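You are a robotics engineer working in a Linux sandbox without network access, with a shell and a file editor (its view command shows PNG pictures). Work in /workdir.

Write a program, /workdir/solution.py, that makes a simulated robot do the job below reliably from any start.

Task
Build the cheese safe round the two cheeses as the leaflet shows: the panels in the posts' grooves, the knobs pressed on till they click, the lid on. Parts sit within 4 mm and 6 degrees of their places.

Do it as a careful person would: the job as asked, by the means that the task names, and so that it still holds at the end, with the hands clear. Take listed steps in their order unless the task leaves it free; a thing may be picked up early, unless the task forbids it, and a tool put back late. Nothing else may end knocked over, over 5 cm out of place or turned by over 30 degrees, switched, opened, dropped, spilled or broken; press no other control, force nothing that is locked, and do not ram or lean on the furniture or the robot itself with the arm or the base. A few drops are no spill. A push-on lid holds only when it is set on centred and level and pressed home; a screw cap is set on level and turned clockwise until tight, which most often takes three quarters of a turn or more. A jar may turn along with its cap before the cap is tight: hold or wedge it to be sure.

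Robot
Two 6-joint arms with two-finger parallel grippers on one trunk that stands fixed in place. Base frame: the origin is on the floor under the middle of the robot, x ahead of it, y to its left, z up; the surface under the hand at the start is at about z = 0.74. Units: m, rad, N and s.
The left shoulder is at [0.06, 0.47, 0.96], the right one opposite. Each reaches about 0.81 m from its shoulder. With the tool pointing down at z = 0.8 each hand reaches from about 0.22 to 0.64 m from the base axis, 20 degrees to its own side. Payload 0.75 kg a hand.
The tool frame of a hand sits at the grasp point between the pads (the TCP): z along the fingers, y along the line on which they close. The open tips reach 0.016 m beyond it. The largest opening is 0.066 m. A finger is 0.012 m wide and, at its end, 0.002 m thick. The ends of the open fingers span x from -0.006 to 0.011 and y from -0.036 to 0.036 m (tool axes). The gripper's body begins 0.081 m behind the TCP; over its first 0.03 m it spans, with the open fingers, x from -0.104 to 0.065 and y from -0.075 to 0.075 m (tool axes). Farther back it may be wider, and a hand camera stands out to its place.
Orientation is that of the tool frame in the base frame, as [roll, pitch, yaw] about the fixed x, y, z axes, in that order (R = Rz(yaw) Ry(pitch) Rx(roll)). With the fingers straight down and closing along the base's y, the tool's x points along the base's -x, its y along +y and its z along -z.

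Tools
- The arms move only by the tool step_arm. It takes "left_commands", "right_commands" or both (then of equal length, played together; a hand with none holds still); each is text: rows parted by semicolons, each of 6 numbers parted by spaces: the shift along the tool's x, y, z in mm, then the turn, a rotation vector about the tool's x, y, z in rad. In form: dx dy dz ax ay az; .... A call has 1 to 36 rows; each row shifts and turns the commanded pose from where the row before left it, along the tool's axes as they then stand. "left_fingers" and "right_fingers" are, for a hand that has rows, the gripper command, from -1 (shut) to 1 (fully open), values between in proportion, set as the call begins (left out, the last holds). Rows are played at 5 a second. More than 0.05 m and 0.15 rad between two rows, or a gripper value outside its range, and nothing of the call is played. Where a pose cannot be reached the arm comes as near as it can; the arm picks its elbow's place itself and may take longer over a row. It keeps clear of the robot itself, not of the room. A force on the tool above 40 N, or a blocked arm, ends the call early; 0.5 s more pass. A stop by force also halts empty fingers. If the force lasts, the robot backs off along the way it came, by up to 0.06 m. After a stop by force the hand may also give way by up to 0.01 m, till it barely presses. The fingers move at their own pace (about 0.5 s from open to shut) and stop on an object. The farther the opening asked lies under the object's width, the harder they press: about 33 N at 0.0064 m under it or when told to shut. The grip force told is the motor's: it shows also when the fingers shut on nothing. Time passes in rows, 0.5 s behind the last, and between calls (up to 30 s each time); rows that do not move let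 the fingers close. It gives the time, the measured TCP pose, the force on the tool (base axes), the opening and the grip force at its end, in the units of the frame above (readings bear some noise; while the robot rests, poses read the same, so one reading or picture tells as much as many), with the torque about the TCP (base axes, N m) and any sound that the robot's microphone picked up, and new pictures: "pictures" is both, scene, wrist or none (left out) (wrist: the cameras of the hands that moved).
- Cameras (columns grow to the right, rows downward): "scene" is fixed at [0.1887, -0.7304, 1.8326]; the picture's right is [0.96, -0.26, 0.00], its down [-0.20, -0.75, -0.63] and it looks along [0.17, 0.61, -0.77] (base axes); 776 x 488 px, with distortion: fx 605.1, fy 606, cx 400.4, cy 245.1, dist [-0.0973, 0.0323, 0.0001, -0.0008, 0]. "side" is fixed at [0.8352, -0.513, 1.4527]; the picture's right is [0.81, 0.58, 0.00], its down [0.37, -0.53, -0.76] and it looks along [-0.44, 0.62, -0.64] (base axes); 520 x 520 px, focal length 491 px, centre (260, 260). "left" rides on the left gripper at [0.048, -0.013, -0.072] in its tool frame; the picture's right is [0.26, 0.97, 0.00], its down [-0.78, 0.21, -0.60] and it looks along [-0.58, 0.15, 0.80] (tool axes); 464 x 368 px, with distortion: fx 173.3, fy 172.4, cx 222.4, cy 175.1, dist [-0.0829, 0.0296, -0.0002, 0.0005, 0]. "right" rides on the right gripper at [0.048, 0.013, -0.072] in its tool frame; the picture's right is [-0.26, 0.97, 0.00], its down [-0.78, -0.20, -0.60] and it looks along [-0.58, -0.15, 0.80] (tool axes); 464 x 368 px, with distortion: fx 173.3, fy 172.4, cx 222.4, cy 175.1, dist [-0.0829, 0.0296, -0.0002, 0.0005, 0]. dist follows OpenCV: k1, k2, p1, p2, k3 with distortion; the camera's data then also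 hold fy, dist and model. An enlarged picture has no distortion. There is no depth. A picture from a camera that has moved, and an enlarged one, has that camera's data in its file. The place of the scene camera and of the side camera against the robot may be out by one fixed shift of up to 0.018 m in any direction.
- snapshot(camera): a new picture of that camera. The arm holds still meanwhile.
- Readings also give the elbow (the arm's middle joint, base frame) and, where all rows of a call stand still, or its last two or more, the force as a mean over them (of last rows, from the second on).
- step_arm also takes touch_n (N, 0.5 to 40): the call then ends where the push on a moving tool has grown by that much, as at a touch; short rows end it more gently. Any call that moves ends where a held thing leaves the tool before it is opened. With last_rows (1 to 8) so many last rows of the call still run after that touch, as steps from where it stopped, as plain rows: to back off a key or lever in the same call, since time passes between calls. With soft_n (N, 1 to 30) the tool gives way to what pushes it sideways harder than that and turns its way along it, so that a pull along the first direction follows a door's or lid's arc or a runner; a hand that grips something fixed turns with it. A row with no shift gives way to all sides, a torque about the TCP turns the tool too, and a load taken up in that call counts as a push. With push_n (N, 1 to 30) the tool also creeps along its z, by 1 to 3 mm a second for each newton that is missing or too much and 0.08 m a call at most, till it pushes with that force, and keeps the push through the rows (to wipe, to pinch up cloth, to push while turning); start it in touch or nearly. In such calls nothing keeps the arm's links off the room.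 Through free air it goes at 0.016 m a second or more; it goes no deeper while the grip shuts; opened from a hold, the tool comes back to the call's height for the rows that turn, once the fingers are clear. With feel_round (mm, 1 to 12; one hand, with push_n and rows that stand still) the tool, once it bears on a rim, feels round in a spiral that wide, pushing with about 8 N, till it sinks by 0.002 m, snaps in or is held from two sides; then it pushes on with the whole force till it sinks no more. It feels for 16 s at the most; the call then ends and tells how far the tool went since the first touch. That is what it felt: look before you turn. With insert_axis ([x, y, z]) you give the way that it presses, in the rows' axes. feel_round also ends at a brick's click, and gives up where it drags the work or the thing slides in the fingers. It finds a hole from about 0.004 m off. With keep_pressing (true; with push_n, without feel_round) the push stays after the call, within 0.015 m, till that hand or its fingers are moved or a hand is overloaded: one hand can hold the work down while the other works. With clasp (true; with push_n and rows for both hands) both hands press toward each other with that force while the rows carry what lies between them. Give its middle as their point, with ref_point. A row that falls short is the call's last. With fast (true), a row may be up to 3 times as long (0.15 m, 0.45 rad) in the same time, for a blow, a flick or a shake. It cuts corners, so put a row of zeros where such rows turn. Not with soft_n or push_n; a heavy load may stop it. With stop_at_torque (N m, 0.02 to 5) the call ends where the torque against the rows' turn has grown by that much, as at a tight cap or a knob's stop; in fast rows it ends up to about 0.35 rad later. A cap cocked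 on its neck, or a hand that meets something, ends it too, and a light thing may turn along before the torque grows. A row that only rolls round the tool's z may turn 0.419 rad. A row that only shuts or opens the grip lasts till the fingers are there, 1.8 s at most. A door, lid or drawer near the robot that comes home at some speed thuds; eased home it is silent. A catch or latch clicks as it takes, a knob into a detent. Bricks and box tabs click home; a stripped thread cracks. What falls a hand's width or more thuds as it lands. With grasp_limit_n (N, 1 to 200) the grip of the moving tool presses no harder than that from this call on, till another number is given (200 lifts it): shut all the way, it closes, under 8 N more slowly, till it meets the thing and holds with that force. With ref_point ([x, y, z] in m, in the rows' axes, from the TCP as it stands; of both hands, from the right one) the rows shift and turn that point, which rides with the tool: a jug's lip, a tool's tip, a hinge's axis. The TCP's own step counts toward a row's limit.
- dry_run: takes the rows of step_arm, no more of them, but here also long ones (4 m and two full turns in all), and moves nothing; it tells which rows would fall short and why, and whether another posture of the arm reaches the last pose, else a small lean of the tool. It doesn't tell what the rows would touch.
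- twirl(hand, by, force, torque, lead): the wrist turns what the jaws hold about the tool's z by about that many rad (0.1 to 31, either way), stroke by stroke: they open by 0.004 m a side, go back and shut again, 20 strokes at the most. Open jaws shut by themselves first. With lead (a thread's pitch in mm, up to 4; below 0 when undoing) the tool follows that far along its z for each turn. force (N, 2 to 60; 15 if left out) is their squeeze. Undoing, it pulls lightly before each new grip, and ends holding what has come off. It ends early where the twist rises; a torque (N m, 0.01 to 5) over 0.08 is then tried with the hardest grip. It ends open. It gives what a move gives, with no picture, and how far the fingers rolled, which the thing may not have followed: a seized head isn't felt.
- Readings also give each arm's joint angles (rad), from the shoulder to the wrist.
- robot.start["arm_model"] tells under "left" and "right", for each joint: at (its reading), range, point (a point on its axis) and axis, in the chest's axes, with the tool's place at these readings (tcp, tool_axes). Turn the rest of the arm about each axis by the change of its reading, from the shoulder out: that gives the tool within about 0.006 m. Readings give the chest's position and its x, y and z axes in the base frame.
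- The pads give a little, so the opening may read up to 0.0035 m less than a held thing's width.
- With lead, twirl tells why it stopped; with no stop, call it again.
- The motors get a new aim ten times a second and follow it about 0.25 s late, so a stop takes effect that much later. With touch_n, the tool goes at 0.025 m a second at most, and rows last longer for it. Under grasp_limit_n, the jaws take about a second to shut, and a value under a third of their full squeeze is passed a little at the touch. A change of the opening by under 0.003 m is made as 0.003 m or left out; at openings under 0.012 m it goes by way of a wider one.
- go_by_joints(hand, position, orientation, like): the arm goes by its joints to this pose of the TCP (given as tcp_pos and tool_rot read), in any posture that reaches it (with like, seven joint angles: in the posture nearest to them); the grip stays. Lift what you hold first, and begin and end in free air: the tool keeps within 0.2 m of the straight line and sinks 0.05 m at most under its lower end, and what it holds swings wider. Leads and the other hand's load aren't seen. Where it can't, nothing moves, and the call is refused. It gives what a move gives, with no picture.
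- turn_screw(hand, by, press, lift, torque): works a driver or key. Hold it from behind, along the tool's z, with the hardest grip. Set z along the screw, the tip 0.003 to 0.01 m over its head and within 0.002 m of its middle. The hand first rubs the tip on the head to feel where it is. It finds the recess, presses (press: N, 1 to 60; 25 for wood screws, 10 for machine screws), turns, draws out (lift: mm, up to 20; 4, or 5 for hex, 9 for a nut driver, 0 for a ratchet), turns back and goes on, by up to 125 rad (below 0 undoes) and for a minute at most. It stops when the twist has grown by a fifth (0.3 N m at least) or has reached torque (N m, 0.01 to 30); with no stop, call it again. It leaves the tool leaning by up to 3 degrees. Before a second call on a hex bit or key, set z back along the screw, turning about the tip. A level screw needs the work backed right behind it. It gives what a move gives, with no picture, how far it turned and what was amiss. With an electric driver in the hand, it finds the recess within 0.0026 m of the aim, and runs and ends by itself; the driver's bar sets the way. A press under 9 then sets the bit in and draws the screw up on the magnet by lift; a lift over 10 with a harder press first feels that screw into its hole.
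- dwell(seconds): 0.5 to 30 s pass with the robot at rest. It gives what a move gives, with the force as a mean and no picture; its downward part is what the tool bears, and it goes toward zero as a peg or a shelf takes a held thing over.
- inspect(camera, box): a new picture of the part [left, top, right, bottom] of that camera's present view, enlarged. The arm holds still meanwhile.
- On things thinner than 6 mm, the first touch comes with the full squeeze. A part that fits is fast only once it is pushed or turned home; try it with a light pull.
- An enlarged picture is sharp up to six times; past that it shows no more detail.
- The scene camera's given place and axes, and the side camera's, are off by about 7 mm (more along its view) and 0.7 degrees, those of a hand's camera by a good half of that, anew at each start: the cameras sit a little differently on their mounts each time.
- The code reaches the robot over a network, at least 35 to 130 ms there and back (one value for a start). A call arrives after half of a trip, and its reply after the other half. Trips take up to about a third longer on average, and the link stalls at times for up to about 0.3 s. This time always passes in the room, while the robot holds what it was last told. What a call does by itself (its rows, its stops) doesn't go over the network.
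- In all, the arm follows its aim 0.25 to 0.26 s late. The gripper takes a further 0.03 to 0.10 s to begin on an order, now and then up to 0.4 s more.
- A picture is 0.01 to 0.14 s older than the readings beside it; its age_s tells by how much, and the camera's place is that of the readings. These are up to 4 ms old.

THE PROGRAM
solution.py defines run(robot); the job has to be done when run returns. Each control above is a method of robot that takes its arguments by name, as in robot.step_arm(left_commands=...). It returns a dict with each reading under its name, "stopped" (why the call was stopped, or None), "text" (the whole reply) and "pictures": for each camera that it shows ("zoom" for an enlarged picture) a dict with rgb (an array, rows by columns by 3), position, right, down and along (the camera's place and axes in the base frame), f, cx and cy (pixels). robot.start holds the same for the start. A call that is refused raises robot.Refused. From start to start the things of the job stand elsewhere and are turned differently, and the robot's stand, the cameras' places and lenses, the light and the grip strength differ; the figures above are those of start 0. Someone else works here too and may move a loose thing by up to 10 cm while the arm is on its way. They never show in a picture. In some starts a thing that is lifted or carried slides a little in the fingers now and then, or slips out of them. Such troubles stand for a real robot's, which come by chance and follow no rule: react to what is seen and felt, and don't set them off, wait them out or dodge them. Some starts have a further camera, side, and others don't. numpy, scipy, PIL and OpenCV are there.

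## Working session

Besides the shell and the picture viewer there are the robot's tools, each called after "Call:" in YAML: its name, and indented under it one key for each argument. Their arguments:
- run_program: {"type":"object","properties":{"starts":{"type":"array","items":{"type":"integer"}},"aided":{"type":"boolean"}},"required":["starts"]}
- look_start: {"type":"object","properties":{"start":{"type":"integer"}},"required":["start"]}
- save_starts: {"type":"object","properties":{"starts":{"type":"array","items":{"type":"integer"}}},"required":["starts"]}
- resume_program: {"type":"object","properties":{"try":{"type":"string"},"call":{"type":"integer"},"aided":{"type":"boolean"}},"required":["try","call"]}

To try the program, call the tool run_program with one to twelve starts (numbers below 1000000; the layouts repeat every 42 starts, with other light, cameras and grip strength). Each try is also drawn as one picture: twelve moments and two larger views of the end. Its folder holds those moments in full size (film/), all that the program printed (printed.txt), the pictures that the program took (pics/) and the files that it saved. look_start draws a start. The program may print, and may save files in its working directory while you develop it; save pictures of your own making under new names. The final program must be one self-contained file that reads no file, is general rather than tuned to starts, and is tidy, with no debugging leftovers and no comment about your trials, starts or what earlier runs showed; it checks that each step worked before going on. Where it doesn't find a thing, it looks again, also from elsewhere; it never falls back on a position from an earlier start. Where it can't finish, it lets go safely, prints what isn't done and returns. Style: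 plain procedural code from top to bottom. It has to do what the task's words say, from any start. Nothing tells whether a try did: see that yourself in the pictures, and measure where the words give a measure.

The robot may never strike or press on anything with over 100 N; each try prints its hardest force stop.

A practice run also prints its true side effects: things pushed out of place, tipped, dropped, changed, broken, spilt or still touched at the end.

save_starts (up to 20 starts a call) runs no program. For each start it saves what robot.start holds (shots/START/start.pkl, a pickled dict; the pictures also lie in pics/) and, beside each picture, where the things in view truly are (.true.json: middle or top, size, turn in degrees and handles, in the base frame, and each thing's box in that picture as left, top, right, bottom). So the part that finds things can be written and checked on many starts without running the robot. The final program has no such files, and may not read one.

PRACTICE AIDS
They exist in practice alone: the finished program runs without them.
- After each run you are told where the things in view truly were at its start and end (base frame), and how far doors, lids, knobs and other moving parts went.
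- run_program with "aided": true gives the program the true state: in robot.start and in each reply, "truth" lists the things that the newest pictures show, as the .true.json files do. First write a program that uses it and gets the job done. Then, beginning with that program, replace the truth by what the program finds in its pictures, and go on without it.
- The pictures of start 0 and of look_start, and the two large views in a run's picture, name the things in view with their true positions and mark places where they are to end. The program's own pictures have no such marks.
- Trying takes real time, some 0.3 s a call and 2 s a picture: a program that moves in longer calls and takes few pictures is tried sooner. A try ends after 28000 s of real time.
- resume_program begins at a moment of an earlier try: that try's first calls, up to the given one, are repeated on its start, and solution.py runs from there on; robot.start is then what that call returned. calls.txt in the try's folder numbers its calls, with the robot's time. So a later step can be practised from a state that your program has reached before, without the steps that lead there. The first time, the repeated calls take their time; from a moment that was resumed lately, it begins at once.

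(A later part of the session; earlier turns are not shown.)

```bash
cd /workdir && cat dev/src/90_job.py dev/src/95_run.py dev/src/85_recover.py
```

```text
# ---------------------------------------------------------------- the job

def cheapest(options):
    """The option whose plan (its first item) costs least."""
    return min(options, key=lambda option: option[0][0])


def inspect_posts():
    """Finds which way the grooves of the posts in the rack face."""
    for post in loose('post'):
        if not post.get('turned'):
            park('right')
            top = apply(post['pose'], np.array([0, 0, 0.116]))
            travel('left', gaze(top + unit((SHOULDER['left'] - top) * (1, 1, 0)) * 0.02 + (0, 0, 0.17), top, 'left', 0.0))
            rest('left')
            group = group_of(root_thing(post))
            locate(group, 'left', close_ups(['left'], group))
            pictures = close_ups(['left'], [post])
            set_pose(post, fit_freely(post, pictures, 'left', post['pose'], [2 * MM] * 3 + [0.02, 0.02, 0.08])['pose'])
            post['turned'] = turn_to_grooves(post, pictures) > 3


def lasting(thing, site):
    """What stands round a thing once the safe is up at the site."""
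    return shapes_of([t for t in all_but([thing]) if t['on'] is None and t['kind'] not in ('base', 'frame', 'cheese', 'saucer')]) + [(WHOLE_SAFE, site)]


def shut_in(thing, site):
    return thing['kind'] == 'knob' and taking_cost(thing, lasting(thing, site)) > 2.5


def passing_places():
    """The room that has to stay free for passing the cheeses from the right hand to the left."""
    among = shapes_of([t for t in THINGS if t['kind'] not in ROUND + ('base', 'frame')])
    among += shapes_of([t for t in loose('knob') if plan_carry('left', t, among=among)[0] > 2.5])
    spots = [plan_set_down('right', t, among=among)[2] for t in loose('cheese') if plan_carry('left', t, among=among)[0] > 2.5]
    return [(PASSING_PLACE, spot) for spot in spots if spot is not None]


def move_aside(thing, keep_off, site):
    """Stands a thing where it is out of the way and can be taken again."""
    later = lasting(thing, site) if thing['kind'] == 'knob' else None
    for hand in HANDS:
        _, grasp, spot = plan_set_down(hand, thing, keep_off=keep_off, later=later)
        if grasp is not None:
            pick(hand, thing, grasp)
            return set_down(hand, spot)
    raise Trouble('the %s cannot be moved aside' % thing['kind'])


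def move_base(keep_off):
    """Slides the base towards the left arm, after moving the frame and whatever else is in the way."""
    base, frame = THINGS[0], loose('frame')[0]
    cost, way, spot = plan_site(base, frame, keep_off, 0.009)
    if cost > 7:
        cost, way, spot = min((cost - 1, way, spot), plan_site(base, frame, keep_off, 0.002, (-0.3, 0.3)), key=lambda plan: plan[0])
    if not way:
        raise Trouble('there is no site for the base')
    small, keep_off = [t for kind in ROUND for t in loose(kind)], keep_off + swept(way, 0.004) + [(SHAPE['frame'], spot)]
    if spot is not frame['pose']:
        for thing in [t for t in small if gap_between([t], keep_off[-1:]) < 0.012]:
            move_aside(thing, keep_off, way[-1])
        grasp = plan_carry('left', frame, [spot], LIFT)[1]
        if grasp is None:
            raise Trouble('the frame cannot be moved aside')
        pick('left', frame, grasp)
        set_down('left', spot)
    for thing in small:
        if (brushes(outline_of([thing]), way) or shut_in(thing, way[-1])) and taking_cost(thing) < 3:
            move_aside(thing, keep_off, way[-1])
    for site in way[1:]:
        slide('left', base, plan_slide(base, site), site)


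def make_room(kind):
    """Moves the base where the seats for the saucers, or after them those for all other parts, are out of reach."""
    base = THINGS[0]
    if kind == 'saucer' and any(taking_cost(dict(loose(kind)[0], pose=T, on=base), hands=['left']) > 2.5 for T in free_seats(kind)):
        move_base(passing_places())
    if kind in ('cheese', 'post', 'panel') and (LINK['site'] is None or displacement(base, LINK['site']) > 0.03):
        keep_off = passing_places()
        for _ in range(2):
            if reach_cost(base['pose']) > 4 or base['pose'][1, 3] < LINK['middle'] + 0.12:
                move_base(keep_off)
        for knob in loose('knob'):
            if (shut_in(knob, base['pose']) or gap_between([knob], keep_off) < 0) and taking_cost(knob) < np.inf:
                move_aside(knob, keep_off, base['pose'])
        LINK['site'] = base['pose']


def fetch(kind):
    """Gets a part into a hand that can set it into a free seat, if need be by way of the other hand.  Gives the hand."""
    seats = free_seats(kind)
    if kind == 'post':
        inspect_posts()
    (cost, grasp), hand, thing = cheapest((plan_carry(hand, t, seats), hand, t) for hand in HANDS for t in loose(kind))
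    if kind == 'panel' and cost > 1.5:
        (other, first, second, meeting), panel = cheapest((plan_handover('right', t, seats), t) for t in loose(kind))
        if other + 0.7 < cost:
            pick('right', panel, first)
            hand_over('right', panel, second, meeting)
            return 'left'
    elif kind != 'post' and cost > 2.5:
        (other, first, spot), giver, part = cheapest((plan_set_down(giver, t, seats), giver, t) for t in loose(kind) for giver in HANDS)
        if other + 1 < cost:
            pick(giver, part, first)
            set_down(giver, spot)
            hand, thing = 'left', part
            cost, grasp = plan_carry(hand, thing, seats)
    if grasp is None:
        cost, *how = cheapest([(plan_rack_shift(t),) for t in loose(kind)])[0]
        if cost < np.inf:
            slide(*how)
            return fetch(kind)
        raise Trouble('no way to bring a %s into place' % kind)
    pick(hand, thing, grasp)
    return hand


def put_in(hand):
    """Sets the held part into its place in the safe and checks it."""
    thing = ARM[hand]['held']
    LINK['heard'] = ''
    seat = set_into(hand, THINGS[0], free_seats(thing['kind']), size_of(thing, 'rise'), size_of(thing, 'entry'))
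    check_seat(hand, thing, seat)
    for _ in range(3):
        if thing['kind'] == 'knob' and not clicked():
            press_home(hand, thing)
            check_seat(hand, thing, seat)
    thing['clicked'] = clicked()


def put_away(hand):
    """Sets the held thing back into its rack, or on a free spot of the table nearby."""
    thing = ARM[hand]['held']
    if thing['home']:
        return set_into(hand, thing['home'][0], slots_of(thing), LIFT, 17 * MM)
    half = np.abs(SHAPE[thing['kind']]['corners'][:, :2]).max()
    spots, room = table_spots(0.6 * half - 0.018, 0.012, shapes_of(all_but([thing])), half + 0.01)
    liking = norm(spots - thing['pose'][:3, 3]) + 8 * np.maximum(0, half + 0.04 - room)
    for spot in spots[np.argsort(liking)[:300]]:
        for turn in (0, 0.2, -0.2, 0.4, -0.4) if half > 0.05 else (0,):
            T = pose(rz(yaw_of(thing['pose']) + turn), spot)
            if gap_between([new_thing(thing['kind'], T)], shapes_of(all_but([thing]))) > 8 * MM and best_goal(hand, [T], LIFT)[0] < 3:
                return set_down(hand, T)
    raise Trouble('there is no room to set the %s down' % thing['kind'])


def pick_up_fallen(thing):
    """Takes a thing that lies askew with a grasp that lets it be set upright."""
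    upright = slots_of(thing) or [shift(*middle_of(thing)[:2], TABLE) @ turn for turn in turns(4)]
    for slack in (0.0, 0.05):
        plans = [(best_grasp(thing, stance_of(hand, thing, LIFT, slack=slack), thing['pose'], stance_of(hand, thing, LIFT, []), upright), hand)
                 for hand in HANDS]
        (_, grasp), hand = cheapest(plans)
        if grasp is not None:
            return pick(hand, thing, grasp)
    raise Trouble('the fallen %s cannot be taken' % thing['kind'])


def recover(kind, again):
    """Sorts things out after a step has failed.  A held part is kept if it can go straight in and again is true."""
    for hand in HANDS:
        if ARM[hand]['held']:
            draw_clear(hand)
    take_stock(list(CAMERA))
    while True:
        holder = next((hand for hand in HANDS if ARM[hand]['held']), None)
        thing = ARM[holder]['held'] if holder else next((t for t in THINGS if t['lost'] or t['askew']), None)
        if thing is None:
            return
        if holder:
            in_order = again and thing['kind'] == kind and not any(t['lost'] or t['askew'] for t in THINGS)
            if in_order and best_goal(holder, free_seats(kind), size_of(thing, 'rise'))[0] < np.inf:
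                return
            put_away(holder)
        elif thing['lost']:
            find_again(thing)
        else:
            pick_up_fallen(thing)


def build_in(kind):
    """Brings the parts of one kind into their places, sorting things out and trying again where a step fails."""
    failures = 0
    while loose(kind):
        try:
            if failures:
                recover(kind, failures < 3)
            hand = next((hand for hand in HANDS if ARM[hand]['held']), None)
            if hand is None:
                make_room(kind)
                hand = fetch(kind)
            put_in(hand)
            failures = 0
        except Exception as trouble:
            failures += 1
            if failures > 8:
                raise
            print('Trying again: %s.' % trouble)
def get_ready():
    """Calibrates the arms and finds the parts, starting afresh where that fails."""
    for attempt in (1, 2, 3):
        try:
            return survey(*calibrate(attempt))
        except Exception as trouble:
            THINGS.clear()
            if attempt == 3:
                raise
            print('Trying again: %s.' % trouble)


def stand_clear(hand):
    """Puts down whatever the hand still holds, as gently as it can, and takes the arm out of the way."""
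    if ARM[hand]['held']:
        try:
            put_away(hand)
        except Exception:
            thing = ARM[hand]['held']
            if thing:
                glide(hand, shift(z=TABLE - corners_of([thing])[:, 2].min()) @ tool_at(hand), 0.004, touch_n=12)
                let_go(hand, size_of(thing, 'opening'))
    park(hand)


def left_to_do():
    undone = []
    for kind, seats in SEATS.items():
        missing = len(seats) - sum(t['kind'] == kind and t['seated'] for t in THINGS)
        undone += ['%d of %d %ss not in place' % (missing, len(seats), kind)] * (missing > 0)
    silent = sum(t['kind'] == 'knob' and t['seated'] and not t['clicked'] for t in THINGS)
    return undone + ['%d knobs have not clicked' % silent] * (silent > 0)


def run(robot):
    try:
        set_up(robot)
        get_ready()
        for kind in SEATS:
            build_in(kind)
    except Exception as trouble:
        print('Giving up: %s.' % trouble)
    for hand in HANDS:
        try:
            stand_clear(hand)
        except Exception as trouble:
            print('The %s arm could not stand clear: %s.' % (hand, trouble))
    undone = left_to_do()
    print('Not done: %s.' % '; '.join(undone) if undone else 'The cheese safe is built.')
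# ---------------------------------------------------------------- finding what has fallen

def middle_of(thing):
    corners = SHAPE[thing['kind']]['corners']
    return apply(thing['pose'], (corners.min(0) + corners.max(0)) / 2)


def evidence(picture, tint, known):
    """Per pixel: 1 where the colour shows though no known thing has it, 0 where they or an arm may hide it, else -1."""
    view, size = inv(picture['pose']), picture['rgb'].shape[:2]
    cover = np.zeros(size, np.uint8)
    hulls = [(apply(view @ t['pose'], hull), TINT[t['kind']]) for t in known for hull in SHAPE[t['kind']]['hulls']]
    for corners, colour in sorted(hulls, key=lambda hull: -(hull[0] @ view[:3, 2]).max()):
        outline = pixels(picture['lens'], corners)
        if np.abs(outline).max() < 5000:
            alike = colour == tint or {colour, tint} == {WOOD, YELLOW}
            cv2.fillConvexPoly(cover, cv2.convexHull(np.round(outline).astype(np.int32)), 2 if alike else 1)
    margin = int(4 * MM * picture['lens']['f'][0] / (picture['pose'][2, 3] - TABLE)) + 1
    cover = cv2.dilate(cover, np.ones((2 * margin + 1,) * 2, np.uint8))
    arms = np.kron(~free_of_robot(picture), np.ones((8, 8), bool))[:size[0], :size[1]]
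    shown = colours(picture)[..., tint]
    return np.where(cover == 2, 0.3 * shown - 0.15, np.maximum(2 * shown - 1, np.where(arms | (cover > 0), -0.15, -1)))


def likely_poses(thing, views, low, high, count):
    """Poses, in any attitude, in which a thing between two corners of space lies best within its colour in all views."""
    shape, random, known = SHAPE[thing['kind']], np.random.default_rng(0), all_but([thing])
    maps, scene = [evidence(view, TINT[thing['kind']], known) for view in views], solids(shapes_of(known))

    def support(points):
        total, seen = np.where(points[:, 2] < TABLE - 4 * MM, -len(views), 0.0), 1
        for view, values in zip(views, maps):
            uv = pixels(view['lens'], apply(inv(view['pose']), points))
            within = inside(view['lens'], uv, 0)
            u, v = np.round(uv * within[:, None]).astype(int).T
            total, seen = total + within * values[v, u], seen + within
        return total / seen

    step = max(4 * MM, (np.prod(np.subtract(high, low)) / 2e5) ** (1 / 3))
    grid = np.stack(np.meshgrid(*[np.arange(a, b, step) for a, b in zip(low, high)]), -1).reshape(-1, 3)
    grid = grid[np.argsort(-support(grid))[:3000]]
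    weight = np.exp(12 * support(grid) - 20 * (distances(grid, scene) < 0))
    edges = shape['edges'][shape['tint'] == TINT[thing['kind']]]
    length = norm(edges[:, 1] - edges[:, 0])
    edges, middle = edges[random.choice(len(edges), 70, p=length / length.sum())], middle_of(new_thing(thing['kind'], np.eye(4)))
    skin = edges[:, 0] + random.random((70, 1)) * (edges[:, 1] - edges[:, 0]) - MM * unit(edges[:, 2] + edges[:, 3]) - middle
    R = Rotation.from_euler('zxz', random.uniform(-np.pi, np.pi, (900, 3))).as_matrix()
    p = grid[random.choice(len(grid), 900, p=weight / weight.sum())] - np.einsum('nij,nj->ni', R, skin[random.integers(70, size=900)])
    score, radius = np.full(900, -np.inf), norm(skin).max()
    for spread in radius * np.geomspace(0.45, 0.02, 110):
        trial_R = Rotation.from_rotvec(random.normal(0, spread / radius, p.shape)).as_matrix() @ R
        trial_p = p + random.normal(0, spread / 2, p.shape)
        points = (skin @ trial_R.transpose(0, 2, 1) + trial_p[:, None]).reshape(-1, 3)
        value = support(points).reshape(len(p), -1).mean(1)
        better = value > score
        R[better], p[better], score[better] = trial_R[better], trial_p[better], value[better]
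        keep = np.argsort(-score)[:max(120, int(0.98 * len(p)))]
        R, p, score = R[keep], p[keep], score[keep]
    found = []
    for T in (pose(turn, place) @ shift(*-middle) for turn, place in zip(R, p)):
        if len(found) < count and all(displacement(new_thing(thing['kind'], T), other) > 0.25 * radius for other in found):
            found.append(T)
    return found


def views_round(point, height, points=None):
    """Pictures of a place from the fixed cameras and from three sides with the nearer hand, enlarged round any points."""
    hand = min(HANDS, key=lambda h: norm((point - SHOULDER[h])[:2]) + (ARM[h]['held'] is not None))
    park(OTHER[hand])
    views, toward = [], unit((SHOULDER[hand] - point) * (1, 1, 0))
    for turn in (0, 1.4, -1.4):
        for rise, back in itertools.product((0, 0.05, 0.1, 0.16), (0, 0.06)):
            eye = point + rz(turn) @ toward * 0.45 * height + back * toward + (0, 0, height + rise)
            q = joints_for(hand, gaze(eye, point, hand, 0.0))
            if q is not None and room_at(hand, q, hand_points(OPENING), obstacles(hand)) > 0.025:
                travel(hand, tool_at(hand, q))
                rest(hand)
                views += [take_picture(name, points) for name in [hand] + fixed_cameras() * (turn == 0)]
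                break
    return hand, [view for view in views if view]


def make_out(thing, point):
    """Looks closely at a place and fits the thing there, however it lies.  Tells whether it is there."""
    size = np.ptp(SHAPE[thing['kind']]['corners'], axis=0).max()
    low, high = np.maximum(point - 0.7 * size - 0.015, (0, -1, TABLE)), point + 0.7 * size + 0.015
    hand, views = views_round(point, 0.13 + 0.6 * size, block(low, high))
    middle = shift(*middle_of(new_thing(thing['kind'], np.eye(4))))
    starts = likely_poses(thing, views, low, high, 10)
    starts += [T @ middle @ pose(ry(np.pi)) @ inv(middle) for T in starts]
    starts = [T for T in starts if T[2, 2] > dict(frame=0, panel=0, cheese=-0.6).get(thing['kind'], -2)]
    starts += [T for T in free_seats(thing['kind']) + slots_of(thing) + [thing['pose']] if norm(T[:3, 3] - point) < size]
    fits, others = [], shapes_of(all_but([thing]))
    for T in starts:
        fit = fit_edges([(SHAPE[thing['kind']], T)], views, T @ middle, [5 * MM] * 3 + [8 * MM / size] * 3, others, (5, 4) + FINE[:5], hand)
        fit['pose'] = fit['motion'] @ T
        if convincing(fit) and gap_between([new_thing(thing['kind'], fit['pose'])], others + [ROOM['table']]) > -6 * MM:
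            fits.append(fit)
    if fits:
        most = max(fit['count'] for fit in fits)
        thing['pose'] = max(fits, key=lambda fit: merit_of(fit) * min(1, 1.5 * fit['count'] / most))['pose']
    return bool(fits)


def find_again(thing):
    """Searches for a thing that has fallen or is not where it was: first nearby, then on the whole table."""
    group, before, last = group_of(thing), thing['pose'], middle_of(thing)
    for jitter in (None, 0.0, 0.05, -0.04):
        views = views_round(last, 0.3)[1] if jitter is None else look_round(jitter)
        area = around(last, 0.2) if jitter is None else WHOLE_TABLE
        if thing['kind'] not in SEATS:
            thing['lost'] = not find_group(group, views, area, all_but(group))
        else:
            places = []
            for T in likely_poses(thing, views, (*area[:2], TABLE), (*area[2:], TABLE + 0.2), 12):
                place = middle_of(new_thing(thing['kind'], T))
                places += [place] * all(norm(place - other) > 0.04 for other in places)
            thing['lost'] = not any(make_out(thing, place) for place in places[:2] + [last] * (jitter is None))
        if not thing['lost']:
            break
    else:
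        raise Trouble('the %s is not found' % thing['kind'])
    if any(displacement(thing, T) < 8 * MM for T in slots_of(thing)):
        thing['on'] = thing['home'][0]
    elif displacement(thing, before) > 8 * MM:
        thing['on'] = None
    thing['askew'] = not thing['on'] and (lean_of(thing['pose']) > 0.06 or abs(thing['pose'][2, 3] - TABLE) > 6 * MM)
    if thing['kind'] == 'post':
        turn_to_grooves(thing, close_ups(list(CAMERA), [thing]))
```

```bash
cd /workdir && cat dev/src/00_head.py dev/src/30_arm.py dev/src/50_motion.py
```

```text
"""Builds the cheese safe as its leaflet shows.

The arms are first calibrated against the base, as the hand cameras see it.  The parts are found by colour and
measured by fitting edge models to the pictures.  The base is slid to where the arms reach all of it.  Then each
part is picked, measured in the hand, set in and checked: saucers, cheeses, posts, panels, frame, knobs and lid.
"""
import functools
import itertools

import cv2
import numpy as np
from numpy.linalg import inv
from scipy.optimize import least_squares
from scipy.spatial import ConvexHull
from scipy.spatial.transform import Rotation

TABLE = 0.74
MM = 0.001
HANDS = ('left', 'right')
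OTHER = {'left': 'right', 'right': 'left'}

LINK = {}      # the robot and its last reply
ARM = {}       # per hand: joints, calibration, friction, what it holds
CAMERA = {}    # per camera: lens, place, colour of the table
THINGS = []    # everything that is known on the table
ROOM = {}      # fixed obstacles


class Trouble(Exception):
    """A step did not work as planned."""
# ---------------------------------------------------------------- arm model
# Joint vectors are in terms of the readings.  An arm's calibration turns them into true poses: it holds
# joint offsets (6), the camera's shift on the hand (6), the shoulder's shift (6) and each joint's sag (6).

TURN = {'left': -1.0, 'right': 1.0}
SHOULDER = {'left': np.array([0.06, 0.47, 0.96]), 'right': np.array([0.06, -0.47, 0.96])}
ELBOW_OUT, LINK_LENGTH, HAND_LENGTH = 0.05955, 0.3, 0.1998
JOINT_LOW = np.array([-1.7, -1.2, 0.42, -2.3, 0.15, -2.9])
JOINT_HIGH = np.array([2.2, 1.2, 2.7, 2.3, 2.05, 2.9])
CALIBRATION_SPREAD = np.r_[0.02, 0.01, 0.01, [0.05] * 3, 0.003, 0.003, 0.007, [0.005] * 3,
                           0.008, 0.008, 0.003, [0.004] * 3, 1e-5, 0.0005, 0.001, [0.003] * 3]
STIFFNESS = np.array([50, 265, 227, 12, 37, 10])    # N m / rad
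OPENING = 0.066


def links(hand, q):
    """Poses of upper arm, forearm and tool of the ideal arm."""
    s = TURN[hand]
    upper = pose(rz(s * q[0]) @ ry(q[1]), SHOULDER[hand])
    fore = upper @ pose(ry(q[2]), (ELBOW_OUT, 0, LINK_LENGTH))
    R = rz(s * q[3]) @ ry(q[4]) @ rz(s * q[5])
    return upper, fore, fore @ pose(R, R[:, 2] * HAND_LENGTH + (0, 0, LINK_LENGTH))


def joint_axes(hand, q):
    """A point on each joint's axis, the axes, and the tool pose of the ideal arm."""
    s = TURN[hand]
    upper, fore, tool = links(hand, q)
    wrist = tool[:3, 3] - HAND_LENGTH * tool[:3, 2]
    points = np.array([upper[:3, 3], upper[:3, 3], fore[:3, 3], wrist, wrist, wrist])
    pitch = fore[:3, :3] @ rz(s * q[3])[:, 1]
    return points, np.array([(0, 0, s), upper[:3, 1], upper[:3, 1], s * fore[:3, 2], pitch, s * tool[:3, 2]]), tool


def weight_torque(hand, q):
    points, axes, tool = joint_axes(hand, q)
    upper = points[1] + 0.7 * (points[2] - points[1])
    fore = (points[2] + points[3]) / 2
    palm = points[3] + 0.09 * tool[:3, 2] - 0.01 * tool[:3, 0]
    arm = 0.9 * (palm - points)
    arm[:3] += 0.8 * (fore - points[:3])
    arm[:2] += 0.8 * (upper - points[:2])
    return 9.81 * (axes[:, 1] * arm[:, 0] - axes[:, 0] * arm[:, 1])


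def ideal_joints(hand, T):
    """Joints of the ideal arm (elbow up, wrist bent down) for a tool pose, or None out of reach."""
    s = TURN[hand]
    w = T[:3, 3] - HAND_LENGTH * T[:3, 2] - SHOULDER[hand]
    a, b, crook = np.hypot(ELBOW_OUT, LINK_LENGTH), LINK_LENGTH, np.arctan2(ELBOW_OUT, LINK_LENGTH)
    c = (w @ w - a * a - b * b) / (2 * a * b)
    if abs(c) > 1:
        return None
    heading, bend = np.arctan2(w[1], w[0]), np.arccos(c)
    rise = np.arctan2(np.hypot(w[0], w[1]), w[2]) - np.arctan2(b * np.sin(bend), a + b * c)
    M = (rz(heading) @ ry(rise + bend)).T @ T[:3, :3]
    return np.array([s * heading, rise - crook, bend + crook, s * np.arctan2(M[1, 2], M[0, 2]),
                     np.arccos(np.clip(M[2, 2], -1, 1)), s * np.arctan2(M[2, 1], -M[2, 0])])


def root_of(hand, cal):
    return pose(None, SHOULDER[hand]) @ twist(cal[12:18]) @ pose(None, -SHOULDER[hand])


def tool_at(hand, q=None, cal=None):
    """The true tool pose at these joint readings (the present ones if left out)."""
    q = ARM[hand]['q'] if q is None else q
    cal = ARM[hand]['cal'] if cal is None else cal
    return root_of(hand, cal) @ links(hand, q + cal[:6] + cal[18:] * weight_torque(hand, q))[2]


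def eye_of(hand, cal=None):
    """The hand camera's pose in the tool frame."""
    return CAMERA[hand]['mount'] @ twist((ARM[hand]['cal'] if cal is None else cal)[6:12])


def joints_for(hand, T, slack=0.0):
    """The joint readings that put the tool truly at T, or None beyond the joints' working range."""
    cal = ARM[hand]['cal']
    q = ideal_joints(hand, inv(root_of(hand, cal)) @ T)
    if q is None:
        return None
    q = q - cal[:6]
    q = q - cal[18:] * weight_torque(hand, q)
    return q if np.all(q > JOINT_LOW - slack) and np.all(q < JOINT_HIGH + slack) else None


def finger_shapes(T, width):
    mirror = pose(np.diag([1.0, -1.0, 1.0]))
    return [(FINGER, T @ shift(y=width / 2)), (FINGER, T @ mirror @ shift(y=width / 2))]


def arm_shapes(hand):
    arm, T = ARM[hand], tool_at(hand)
    upper, fore, _ = links(hand, arm['q'])
    return finger_shapes(T, arm['width']) + [(PALM, T), (FOREARM, fore), (UPPER_ARM, upper)]


def read_tool(reply, hand):
    return pose(Rotation.from_euler('xyz', reply[hand + '_tool_rot']).as_matrix(), reply[hand + '_tcp_pos'])


def take_readings(reply):
    """Notes a reply.  The coarse joint readings are refined with the tool pose; held things move along."""
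    LINK['reply'] = reply
    LINK['heard'] += str(reply.get('heard', ''))
    for hand in HANDS:
        q = np.delete(np.array(reply[hand + '_joint angles'], float), 2)
        points, axes, tool = joint_axes(hand, q)
        seen = read_tool(reply, hand)
        miss = np.r_[seen[:3, 3] - tool[:3, 3], untwist(seen @ inv(tool))[3:]]
        noise = np.repeat([0.15 * MM, 0.001], 3)
        J = np.c_[np.cross(axes, tool[:3, 3] - points), axes].T / noise[:, None]
        q += np.linalg.solve(J.T @ J + np.eye(6) / 0.0006 ** 2, J.T @ (miss / noise))
        ARM[hand].update(q=q, width=reply[hand + '_gripper_width'])
        if ARM[hand]['held']:
            ARM[hand]['held']['pose'] = tool_at(hand) @ ARM[hand]['grip']
    return reply
# ---------------------------------------------------------------- moving

PARK = {'left': downward((0.22, 0.56, 1.08), 0.3), 'right': downward((0.22, -0.56, 1.08), -0.3)}


def friction_lag(hand, q, way):
    """How far the command has to lead each joint that moves the given way (1 or -1)."""
    load = abs(weight_torque(hand, q)[1])
    ahead = np.array([0.003, 0.008 - 0.0017 * load, 0.004, 0.004, 0.004, 0.004]) + ARM[hand]['lag'][0]
    back = np.array([-0.003, -0.014 - 0.0037 * load, -0.011, -0.004, -0.004, -0.004]) + ARM[hand]['lag'][1]
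    return np.where(way > 0, ahead, back)


def send(hand, aims, fingers=None, **options):
    """Commands a series of joint aims, one row each.  Tells whether they were all played."""
    arm, rows = ARM[hand], []
    last = arm['command']
    for aim in aims:
        T = links(hand, aim)[2]
        whole = untwist(inv(last) @ T)
        n = int(max(norm(whole[:3]) / 0.048, norm(whole[3:]) / 0.145)) + 1
        rows += [between(last, T, (k + 1) / n) for k in range(n)]
        last = T
    if fingers is not None:
        options[hand + '_fingers'] = float(np.clip(2 * fingers / OPENING - 1, -1, 1))
    for first in range(0, len(rows), 36):
        poses = [arm['command']] + rows[first:first + 36]
        steps = [untwist(inv(A) @ B) for A, B in zip(poses, poses[1:])]
        options[hand + '_commands'] = ';'.join('%.4f %.4f %.4f %.6f %.6f %.6f' % (*s[:3] / MM, *s[3:]) for s in steps)
        reply = take_readings(LINK['robot'].step_arm(**options))
        if reply['stopped']:
            arm.update(command=read_tool(reply, hand), aim=arm['q'], stopped=reply['stopped'].split(';')[0])
            anchor(hand, arm['q'] + (friction_lag(hand, arm['q'], 1) + friction_lag(hand, arm['q'], -1)) / 2)
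            return False
        arm['command'] = poses[-1]
    arm['aim'] = aims[-1]
    return True


def anchor(hand, q):
    """Goes by joints to q; after that the robot's commanded pose is known exactly."""
    T = links(hand, q)[2]
    angles = Rotation.from_matrix(T[:3, :3]).as_euler('xyz')
    try:
        reply = take_readings(LINK['robot'].go_by_joints(
            hand=hand, position=T[:3, 3].tolist(), orientation=angles.tolist(), like=np.insert(q, 2, 0).tolist()))
    except LINK['robot'].Refused:
        return
    ARM[hand].update(command=read_tool(reply, hand) if reply['stopped'] else T, aim=ARM[hand]['q'] if reply['stopped'] else q)


def follow(hand, path, learn=True, **options):
    """Moves through joint vectors, one a row, leading each joint by its friction.  Tells whether it got through."""
    arm = ARM[hand]
    start = mark = arm['q']
    aim, way, aims = arm['aim'], np.zeros(6), []
    for q in path:
        moves = np.abs(q - mark) > 0.0008
        way = np.where(moves, np.sign(q - mark), way)
        lag = friction_lag(hand, q, way)
        if len(path) == 1:
            lag = way * np.maximum(way * lag - 0.0015, way * (aim - mark))
        aim, mark = np.where(moves, q + lag, aim), np.where(moves, q, mark)
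        aims.append(aim)
    if not send(hand, aims + [aim], **options):
        return False
    if learn:
        surplus = np.clip(aim - arm['q'] - friction_lag(hand, arm['q'], way), -0.008, 0.008)
        for side, sign in enumerate((1, -1)):
            arm['lag'][side] += 0.3 * surplus * ((way == sign) & (np.abs(arm['q'] - start) > 0.004))
    return True


def rest(hand, rows=1, **options):
    return send(hand, [ARM[hand]['aim']] * rows, **options)


def travel_of(hand, a, b):
    """Roughly how far the hand and what it holds sweep between two joint vectors."""
    return float(norm((a - b) * (0.5, 0.55, 0.45, 0.25, 0.3, 0.17)))


def straight(hand, A, B, step):
    """Joint vectors along the straight line from one tool pose to another, or None if it leaves the reach."""
    whole = untwist(inv(A) @ B)
    n = int(max(norm(whole[:3]), 0.2 * norm(whole[3:])) / step) + 1
    path = [joints_for(hand, between(A, B, (k + 1) / n), 0.08) for k in range(n)]
    return None if any(q is None for q in path) else path


def glide(hand, T, step=0.012, **options):
    """Moves the tool straight to T.  Tells whether it got through without a stop."""
    path = straight(hand, tool_at(hand), T, step)
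    if path is None:
        raise Trouble('a straight move is out of reach')
    return follow(hand, path, **options)


def settle(hand, T, points=np.zeros((1, 3)), within=0.8 * MM, tries=5):
    """Nudges the joints till the given points of the tool frame lie where they do with the tool at T."""
    for _ in range(tries):
        miss = (apply(tool_at(hand), points) - apply(T, points)) * (1, 1, 0.6)
        if norm(miss).max() < within or not glide(hand, T):
            return


# ---------------------------------------------------------------- keeping clear

def obstacles(hand):
    """The solids that a hand has to keep clear of."""
    things = [t for t in THINGS if t is not ARM[hand]['held']]
    return solids(shapes_of(things) + list(ROOM.values()) + arm_shapes(OTHER[hand]))


def hand_points(width, load=None, grip=None):
    """Skin points in the tool frame: of the hand at this opening, and of a thing held at the pose grip."""
    items = finger_shapes(np.eye(4), width) + [(PALM, np.eye(4))]
    if load is not None:
        items.append((SHAPE[load['kind']], grip))
    return np.concatenate([apply(T, shape['points']) for shape, T in items])


def room_at(hand, q, points, scene):
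    forearm = apply(links(hand, q)[1], FOREARM['points'])
    return min(clearance(apply(tool_at(hand, q), points), scene), clearance(forearm, scene))


def find_route(hand, goal, width, wish=0.022):
    """Joint vectors to pass on straight joint moves that lead to goal, if possible wish clear of everything."""
    arm, scene = ARM[hand], obstacles(hand)
    points = hand_points(width, arm['held'], arm['grip'])
    ends = [(q, room_at(hand, q, points, scene)) for q in (arm['q'], goal)]

    def clear(a, b):
        n = int(travel_of(hand, a, b) / 0.015) + 1
        for share in sorted(np.arange(1, n + 1) / n, key=lambda s: (s * 7.3) % 1):
            q = a + (b - a) * share
            need = min([wish] + [room - 0.003 + 0.15 * max(0, travel_of(hand, q, end) - 0.04) for end, room in ends])
            if room_at(hand, q, points, scene) < need:
                return False
        return True

    if clear(arm['q'], goal):
        return [goal]
    trees, random = ([[arm['q']]], [[goal]]), np.random.default_rng(0)
    for attempt in range(260):
        own, other = trees[attempt % 2], trees[1 - attempt % 2]
        branch = own[random.integers(len(own))] if attempt > 60 else own[0]
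        T = tool_at(hand, branch[-1])
        step = random.uniform((-0.03, -0.03, 0.01), (0.03, 0.03, min(0.18, 0.025 + 0.005 * attempt)))
        step += unit((SHOULDER[hand] - T[:3, 3]) * (1, 1, 0)) * random.uniform(-0.02, 0.12) * (attempt > 14)
        q = joints_for(hand, shift(*step) @ T if attempt % 10 < 8 else T @ shift(z=-random.uniform(0.02, 0.08)))
        if q is None or not clear(branch[-1], q):
            continue
        own.append(branch + [q])
        for match in sorted(other, key=lambda b: travel_of(hand, q, b[-1]) - 3 * tool_at(hand, b[-1])[2, 3])[:2]:
            if clear(q, match[-1]):
                route = own[-1] + match[::-1]
                return (route[::-1] if attempt % 2 else route)[1:]
    if wish > 0.01:
        return find_route(hand, goal, width, 0.008)
    raise Trouble('no free way for the %s arm' % hand)


def travel(hand, T, fingers=None):
    """Takes the tool through free air to T, setting off and arriving gently."""
    arm, goal = ARM[hand], joints_for(hand, T, 0.05)
    if goal is None:
        raise Trouble('out of reach for the %s arm' % hand)
    route = np.array([arm['q']] + find_route(hand, goal, max(arm['width'], fingers or 0)))
    marks = np.r_[0, np.cumsum([travel_of(hand, a, b) + 1e-9 for a, b in zip(route, route[1:])])]
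    path, done = [], 0.0
    while done < marks[-1]:
        done += min(0.024 if arm['held'] else 0.034, 0.006 + 0.6 * done, 0.005 + 0.45 * (marks[-1] - done))
        path.append(np.array([np.interp(done, marks, column) for column in route.T]))
    if not follow(hand, path, fingers=fingers):
        raise Trouble('the %s arm was stopped: %s' % (hand, arm['stopped']))
    if travel_of(hand, arm['q'], goal) > 0.025:
        anchor(hand, arm['q'])
        raise Trouble('the %s arm did not arrive' % hand)


def park(hand):
    if norm(tool_at(hand)[:3, 3] - PARK[hand][:3, 3]) > 0.05:
        travel(hand, PARK[hand])
```

```bash
cd /workdir && cat dev/src/70_plan.py
```

```text
# ---------------------------------------------------------------- planning grasps
# Per kind, in mm: where the pads take it, how many like ways round it can be taken, its width there, the opening
# to come with, how far above its seat it starts to enter it, how high it is brought, and the points that enter.

PAD = shift(x=2.5 * MM, z=6 * MM)
BACK, LIFT = 0.05, 0.034
TILTS = [(a, 0) for a in (0, 15, -15, 30, -30, 42, -42, 52)] + [(a, 0.2) for a in (8, 22, 36, 47, 60)]
HANDLING = dict(
    base=dict(at=(0, 88.2, 23), ways=4, width=23, opening=40, entry=0, rise=3),
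    saucer=dict(at=(0, 33.2, 19.5), ways=18, width=3.6, opening=15, entry=4, rise=34, ends=circle(30, 0, n=4)),
    cheese=dict(at=(0, 0, 31), ways=18, width=47.5, opening=66, entry=0, rise=38, ends=circle(22, 0, n=4)),
    post=dict(at=(0, 0, 100), ways=4, width=25.5, opening=40, entry=17, rise=34, ends=square(10, -17)),
    panel=dict(at=(0, 0, 106), ways=2, width=6, opening=22, entry=116, rise=152, ends=square(78, 0, half_y=3)),
    frame=dict(at=(0, 85, 12.5), ways=4, width=29.5, opening=46, entry=23, rise=40, ends=square(85, 0)),
    knob=dict(at=(0, 0, 15), ways=18, width=21, opening=38, entry=11, rise=30, ends=circle(8, 0, n=4)),
    lid=dict(at=(0, 0, 29), ways=16, width=24, opening=42, entry=8, rise=42, ends=square(68, 0)))
SYMMETRY = dict(base=1, saucer=18, cheese=18, post=1, panel=2, frame=4, knob=18, lid=4)


def size_of(thing, key):
    return HANDLING[thing['kind']][key] * MM


def turns(n):
    return [pose(rz(2 * np.pi * k / n)) for k in range(n)]


@functools.cache
def grasps_of(kind):
    """Tool poses in a thing's own frame for taking it, each with its cost: the plain and upright ones are cheapest."""
    how, grasps = HANDLING[kind], []
    at = pose(rx(-0.29 if kind == 'saucer' else 0), np.array(how['at']) * MM)
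    ways = [(turn, 0) for turn in turns(how['ways'])]
    if how['ways'] > 4:
        ways += [(turn @ pose(rz(np.pi / how['ways'])), 0.3) for turn, _ in ways]
    if kind in ('panel', 'base'):
        ways += [(turn @ shift(x=x), 0.3) for turn, _ in ways for x in (-0.025, 0.025)]
    for (degrees, odd), (turn, extra) in itertools.product(TILTS, ways):
        tilt = np.radians(degrees)
        grasps += [(turn @ at @ downward((0, 0, 0), yaw, tilt) @ inv(PAD), 1.6 * tilt ** 2 + 0.15 * (tilt < 0) + odd + extra)
                   for yaw in ((0, np.pi) if how['at'][1] else (0,))]
    if kind in ('knob', 'cheese', 'post'):
        grasps += [(shift(z=1.5 * MM) @ grasp @ shift(z=-6 * MM), cost + 0.8) for grasp, cost in grasps if grasp[2, 2] > -0.8]
    points, own = hand_points(how['opening'] * MM), solids([(SHAPE[kind], np.eye(4))])
    return sorted((pair for pair in grasps if clearance(apply(pair[0], points), own) > 1.5 * MM), key=lambda pair: pair[1])


def strain(q):
    """How unwelcome a posture is: stretched out, near a joint's end or with the forearm rolled far."""
    over = np.array([0.8 - q[2], 0.55 - q[4], abs(q[3]) - 1.0, abs(q[5]) - 2.3, q[2] - 2.35, q[1] - 0.9])
    return float(np.maximum(over, 0) @ (2.5, 2, 0.4, 0.7, 1, 1) + 0.03 * abs(q[5]))


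def stance_of(hand, thing, rise, among=None, slack=0.0):
    """A function that tells what it costs to take or leave the thing with the tool at a pose (infinite: no way).

    The tool also has to get BACK from there with open fingers, and rise with the thing.  It has to keep clear of
    the (shape, pose) pairs among: all other things if left out, nothing at all if empty.  With slack the joints may
    go that far beyond their working range, and the hand may come closer to things.
    """
    points = hand_points(size_of(thing, 'opening'))
    margin = np.interp(-points[:, 2], (-0.012, 0.01, 0.06), (0.001, 0.003, 0.005)) * (0.25 if slack else 1)
    among = shapes_of(all_but(group_of(thing))) if among is None else among
    scene, known = solids(among + list(ROOM.values())), {}

    def cost(T):
        key = tuple(np.round(T[:3].ravel(), 4))
        if key not in known:
            poses = [T, T @ shift(z=-BACK), shift(z=rise) @ T]
            postures = [joints_for(hand, P, slack) for P in poses]
            room = 0 if any(q is None for q in postures) else 4
            for P in poses if among else []:
                if room >= 1:
                    room = min(room, (distances(apply(P, points), scene) / margin).min())
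            if among and room >= 1:
                room = min(room, clearance(apply(links(hand, postures[0])[1], FOREARM['points']), scene) / 0.006)
            known[key] = np.inf if room < 1 else max(map(strain, postures)) + np.interp(room, (1, 1.7, 4), (1.4, 0.7, 0))
        return known[key]
    return cost


def like_poses(thing, seats):
    return [seat @ turn for seat in seats for turn in turns(SYMMETRY[thing['kind']])]


def best_grasp(thing, taking, start, leaving=None, seats=()):
    """The cost of the cheapest grasp to take the thing at the pose start and leave it in one of the seats, and that grasp."""
    goals, best = like_poses(thing, seats), (np.inf, None)
    for grasp, cost in grasps_of(thing['kind']):
        cost += 0.6 * sum(np.abs(grasp - failed).max() < 0.4 for failed in thing['failed'])
        if cost < best[0]:
            cost += taking(start @ grasp)
        if cost < best[0] and goals:
            cost += min(leaving(goal @ grasp) for goal in goals)
        if cost < best[0]:
            best = cost, grasp
    return best


def plan_carry(hand, thing, seats=(), rise=None, among=None):
    leaving = stance_of(hand, thing, rise or size_of(thing, 'rise'), among)
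    return best_grasp(thing, stance_of(hand, thing, LIFT, among), resting_pose(thing), leaving, seats)


def table_spots(inset, step, among, gap):
    """Places at least inset within the ground that the things stood on at first, and gap from the shapes among.

    Gives the places and their distances from those shapes.
    """
    spots = np.array([(x, y, TABLE) for x in np.arange(0.26, 0.74, step) for y in np.arange(-0.4, 0.8, step)])
    spots = spots[(spots[:, :2] @ LINK['ground'][:, :2].T + LINK['ground'][:, 2]).max(1) < -inset]
    room = distances(spots + (0, 0, 6 * MM), solids(among), gap + 0.06)
    return spots[room > gap], room[room > gap]


def plan_set_down(hand, thing, seats=(), among=None, keep_off=(), later=None):
    """A free spot to which a hand takes the thing, so that the left hand can take it on from there to a seat.

    By then the shapes later stand round it.  Gives the cost, the first hand's grasp and the spot.
    """
    among = shapes_of(all_but([thing])) if among is None else among
    first = stance_of(hand, thing, LIFT, among)
    second, last = (stance_of('left', thing, rise, later or among) for rise in (LIFT, size_of(thing, 'rise')))
    half = np.abs(SHAPE[thing['kind']]['corners'][:, :2]).max()
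    spots, room = table_spots(0.6 * half - 0.018, 0.012, among + list(keep_off), half + 0.01)
    stretch = sum(np.maximum(0, np.abs(norm((spots - SHOULDER[h])[:, :2]) - 0.38) - 0.1) ** 2 for h in {hand, 'left'})
    edge = np.maximum(0, (spots[:, :2] @ LINK['ground'][:, :2].T + LINK['ground'][:, 2]).max(1) + half + 0.01)
    liking = 10 * stretch + 8 * np.maximum(0, half + 0.05 - room) + 15 * edge + 0.2 * norm(spots - thing['pose'][:3, 3])
    best, tried = (np.inf, None, None), []
    for k in np.argsort(liking) if best_grasp(thing, first, resting_pose(thing))[1] is not None else []:
        if len(tried) >= (300 if best[0] > 3.5 else 15):
            break
        if stretch[k] < 0.085 and all(norm(spots[k] - other) > 0.016 for other in tried):
            tried.append(spots[k])
            T = pose(rz(0), spots[k])
            cost, grasp = best_grasp(thing, first, resting_pose(thing), first, [T])
            cost += 15 * edge[k] + 8 * max(0, half + 0.03 - room[k])
            if cost < best[0]:
                cost += best_grasp(thing, second, T, last, seats)[0]
            if cost < best[0]:
                best = cost, grasp, T
    return best


def plan_handover(giver, thing, seats):
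    """How one hand takes a panel by an upper corner and passes it to the other, which sets it into a seat.

    Gives the cost, both grasps and the panel's pose at the meeting.
    """
    taker, opening = OTHER[giver], size_of(thing, 'opening')
    taking, leaving = stance_of(giver, thing, LIFT), stance_of(taker, thing, size_of(thing, 'rise'))
    firsts = [(turn @ shift(x=-0.062, z=0.104) @ downward((0, 0, 0), yaw, tilt * np.cos(yaw)) @ inv(PAD), 0.2 * tilt)
              for turn in turns(2) for yaw in (0, np.pi) for tilt in np.radians([35, 45, 55, 65, 75])]
    firsts = [(g, cost + taking(thing['pose'] @ g)) for g, cost in firsts]
    seconds = [(g, cost + min(leaving(goal @ g) for goal in like_poses(thing, seats))) for g, cost in grasps_of('panel')]
    meetings = [pose(rz(yaw) @ ry(pitch), (x, y, 0.95)) @ turn for x in (0.27, 0.36) for y in (-0.07, 0, 0.07, 0.14)
                for yaw in np.radians([70, 90, 110]) for pitch in (-0.3, 0, 0.3) for turn in turns(2)]
    scene, points = solids(shapes_of(all_but([thing])) + list(ROOM.values())), hand_points(opening)
    best, stances = (np.inf, None, None, None), {hand: stance_of(hand, thing, 0.0, []) for hand in HANDS}
    for (first, a), (second, b) in sorted(itertools.product(firsts, seconds), key=lambda pair: pair[0][1] + pair[1][1]):
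        if a + b >= best[0]:
            break
        hand_at = lambda T: solids(finger_shapes(T, opening) + [(PALM, T)])
        gap = min(clearance(apply(second @ shift(z=-back), points), hand_at(first)) for back in (0, BACK / 2, BACK))
        for T in meetings if gap > 0.012 else []:
            cost = a + b + 40 * (0.03 - gap) + stances[giver](T @ first) + stances[taker](T @ second)
            if cost < best[0] and clearance(apply(T, np.r_[SHAPE['panel']['points'], apply(first, points)]), scene) > 0.025:
                best = cost, first, second, T
    return best


# ---------------------------------------------------------------- the safe's seats, and where to build it

SEATS = dict(
    saucer=[shift(a * MM, a * MM, 10 * MM) for a in (31, -31)],
    cheese=[shift(a * MM, a * MM, 15 * MM) for a in (31, -31)],
    post=[turn @ shift(-85 * MM, -85 * MM, 28 * MM) for turn in turns(4)],
    panel=[turn @ shift(0, 85 * MM, 28 * MM) for turn in turns(4)],
    frame=[shift(z=144 * MM)],
    knob=[turn @ shift(85 * MM, 85 * MM, 156 * MM) for turn in turns(4)],
    lid=[shift(z=148 * MM)])
PASSING_PLACE = make_shape(drums([(52, 0), (52, 20)]), gap=50)
WHOLE_SAFE = make_shape([block((-100, -100, 0), (100, 100, 178))], gap=50)


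def loose(kind):
    return [t for t in THINGS if t['kind'] == kind and not t['seated']]


def free_seats(kind):
    base = THINGS[0]
    taken = [t['pose'][:3, 3] for t in THINGS if t['kind'] == kind and t['seated']]
    seats = [T for T in (base['pose'] @ seat for seat in SEATS[kind]) if all(norm(T[:3, 3] - p) > 0.02 for p in taken)]
    if kind == 'cheese':
        saucers = [t['pose'][:3, 3] for t in THINGS if t['kind'] == 'saucer']
        seats = [shift(*min((p - T[:3, 3] for p in saucers), key=norm)[:2] / 2) @ T for T in seats]
    return seats


def slots_of(thing):
    """The poses in which a post or panel stands in its slot of the rack."""
    if not thing['home']:
        return []
    rack, slot = thing['home']
    return [rack['pose'] @ slot @ turn for turn in turns(4 if thing['kind'] == 'post' else 1)]


def swept(poses, margin=0.0):
    """The space that the base or the frame takes up on its way through the poses."""
    outline = block((-0.1 - margin, -0.1 - margin, 0), (0.1 + margin, 0.1 + margin, 0.028))
    poses = [pose(rz(yaw_of(T)), (*T[:2, 3], TABLE)) for T in poses]
    return [(make_shape([np.r_[apply(A, outline), apply(B, outline)] / MM], gap=1000), np.eye(4))
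            for A, B in zip(poses, poses[1:] or poses)]


def gap_between(things, items):
    scene = solids(items)
    return min([clearance(apply(T, shape['points']), scene) for shape, T in shapes_of(things)] + [0.03])


def reach_cost(site):
    """What it costs the left arm to reach the seats of posts and panels with the base at the site."""
    posts, total = [(SHAPE['post'], site @ seat) for seat in SEATS['post']], 0
    for thing, among in ((new_thing('post'), []), (new_thing('panel'), posts)):
        stance = stance_of('left', thing, size_of(thing, 'rise'), among)
        total += sum(min(6, best_grasp(thing, stance, site @ seat)[0]) for seat in SEATS[thing['kind']])
    return total


def outline_of(things):
    """Points round the things, seen from above."""
    rings = [flat[ConvexHull(flat).vertices] for flat in (corners_of([thing])[:, :2] for thing in things)]
    return np.concatenate([np.linspace(a, b, int(norm(a - b) / 0.006) + 2) for ring in rings for a, b in zip(ring, np.roll(ring, 1, 0))])


def side_gaps(points, A, B):
    """How near the base's sides come to each point while it slides from one pose to another."""
    share = np.linspace(0, 1, int(norm(A[:2, 3] - B[:2, 3]) / 0.012) + 2)[:, None]
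    yaw = yaw_of(A) + share * yaw_of(inv(A) @ B)
    x, y = np.moveaxis(points - (A[:2, 3] + share * (B[:2, 3] - A[:2, 3]))[:, None], 2, 0)
    return np.maximum(np.abs(x * np.cos(yaw) + y * np.sin(yaw)), np.abs(y * np.cos(yaw) - x * np.sin(yaw))).min(0) - 0.1


def brushes(points, way, gap=0.009, start=None):
    """Whether the base, sliding through these poses, comes within gap of a point, and closer than it stands at the start."""
    start = way[0] if start is None else start
    least = np.minimum(gap, side_gaps(points, start, start) - 0.002)
    return any((side_gaps(points, A, B) < least).any() for A, B in zip(way, way[1:]))


def taking_cost(thing, among=None, hands=HANDS):
    return min(plan_carry(hand, thing, among=among)[0] for hand in hands)


def plan_site(base, frame, keep_off, gap, odd_turns=()):
    """How the base slides, gap clear of what stays, to where the left arm reaches it best.

    Where no site is within reach at one go, the base goes as far left as it can, to make room for the frame.
    Gives the cost, the poses that the base passes and the frame's spot meanwhile.
    """
    small = [t for t in THINGS if t['on'] is None and t['kind'] in ROUND]
    movable = [t for t in small if plan_carry('left', t)[0] < 3]
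    shut_in = [t for t in small if taking_cost(t) > 3]
    staying = [t for t in all_but(movable + [base, frame]) if t['on'] is None]
    rack, start, border = next(t for t in THINGS if t['kind'] == 'post_rack'), base['pose'], outline_of(staying)
    square = (yaw_of(inv(start) @ rack['pose']) + np.pi / 4) % (np.pi / 2) - np.pi / 4
    rotations = [rz(yaw_of(start) + turn) for turn in (0, square, *odd_turns)]
    distance = lambda T: norm(T[:2, 3] - SHOULDER['left'][:2])
    outside = lambda T: (LINK['ground'] @ np.r_[T[:2, 3], 1]).max()
    chores = lambda blocks: sum(1.0 if t['kind'] == 'saucer' else 0.4 for t in movable if blocks(t))

    def places(inset, step, least):
        options = [pose(R, spot) for spot in table_spots(inset, step, shapes_of(staying) + keep_off, 0.1)[0] for R in rotations]
        return [T for T in options if side_gaps(border, T, T).min() > least]

    def site_cost(T):
        cost = reach_cost(T) if distance(T) < 0.58 else 6
        return cost + 2 * norm(T[:2, 3] - start[:2, 3]) if cost < 6 else 14 - 20 * min(T[1, 3] - LINK['middle'], 0.24) + 3 * distance(T)

    spots = [(15 * max(0, outside(T) + 0.05) + distance(T) + chores(lambda t: gap_between([t], [(SHAPE['frame'], T)]) < 0.012), T)
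             for T in places(-0.03, 0.02, gap + 0.009) if distance(T) < 0.66]
    spots = sorted(spots + [(0, frame['pose'])], key=lambda entry: entry[0])
    sites = [(site_cost(T), T) for T in places(0.03, 0.015, gap + 0.007) if T[1, 3] > LINK['middle'] + 0.14 and distance(T) < 0.64]
    stops = [T for T in places(0.03, 0.007, gap) if not brushes(border, [start, T], gap)]
    best = np.inf, [], frame['pose']
    for cost, site in sorted(sites, key=lambda entry: entry[0]):
        if cost > best[0]:
            break
        length = lambda T: norm(T[:2, 3] - start[:2, 3]) + norm(T[:2, 3] - site[:2, 3])
        ways = [[start, site]] + [[start, stop, site] for stop in sorted(stops, key=length)[:600]]
        way = next((way for way in ways if not brushes(border, way[-2:], gap, start)), None)
        if way:
            cost += 0.3 * len(way) + chores(lambda t: brushes(outline_of([t]), way))
            for thing in shut_in:
                among = shapes_of(all_but([thing, frame] + group_of(base))) + [(SHAPE['base'], site)]
                cost += min(8, max(0, taking_cost(thing, among) - 1.5))
            taken = swept(way)
            for effort, spot in spots:
                if cost + effort < best[0] and gap_between([new_thing('frame', spot)], taken) > gap + 0.016:
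                    best = cost + effort, way, spot
    return best


def plan_slide(base, site):
    """The grasp on the base's wall with which the left hand draws it to the site."""
    stance, ahead = stance_of('left', base, 0.003), unit(site[:2, 3] - base['pose'][:2, 3])
    best = np.inf, None
    for grasp, cost in grasps_of('base'):
        leading = unit((base['pose'] @ grasp)[:2, 3] - base['pose'][:2, 3]) @ ahead
        cost += 1.5 * (1 - leading ** 2) + 0.3 * (1 - leading)
        if cost < best[0]:
            cost += max(stance(between(base['pose'], site, share) @ grasp) for share in np.linspace(0, 1, 6))
        if cost < best[0]:
            best = cost, grasp
    if best[1] is None:
        raise Trouble('the base cannot be slid')
    return best[1]


def plan_rack_shift(thing):
    """How a rack that keeps the hands from a thing is drawn a little way off, by a part that stands in it.

    Gives the cost, the hand, that part, the grasp and the rack's new pose.
    """
    best, before = (np.inf,), taking_cost(thing)
    for rack in [t for t in THINGS if 'rack' in t['kind'] and norm(t['pose'][:3, 3] - thing['pose'][:3, 3]) < 0.25]:
        group = group_of(rack)
        others = shapes_of(all_but(group + [thing]))
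        for turn, length in itertools.product(turns(8), (0.018, 0.034)):
            motion = shift(*turn[:3, 0] * length)
            moved, site = [dict(t, pose=motion @ t['pose']) for t in group], motion @ resting_pose(rack)
            if norm(site[:2, 3] - rack['first'][:2, 3]) > 0.036 or gap_between(moved, others + shapes_of([thing])) < 6 * MM:
                continue
            cost = taking_cost(thing, others + shapes_of(moved)) + 10 * length
            for hand, part in itertools.product(HANDS, group[1:]) if cost < min(best[0], before - 1) else []:
                effort, grasp = plan_carry(hand, part)
                if cost + effort < best[0] and joints_for(hand, motion @ part['pose'] @ grasp) is not None:
                    best = cost + effort, hand, part, grasp, site
    return best
```

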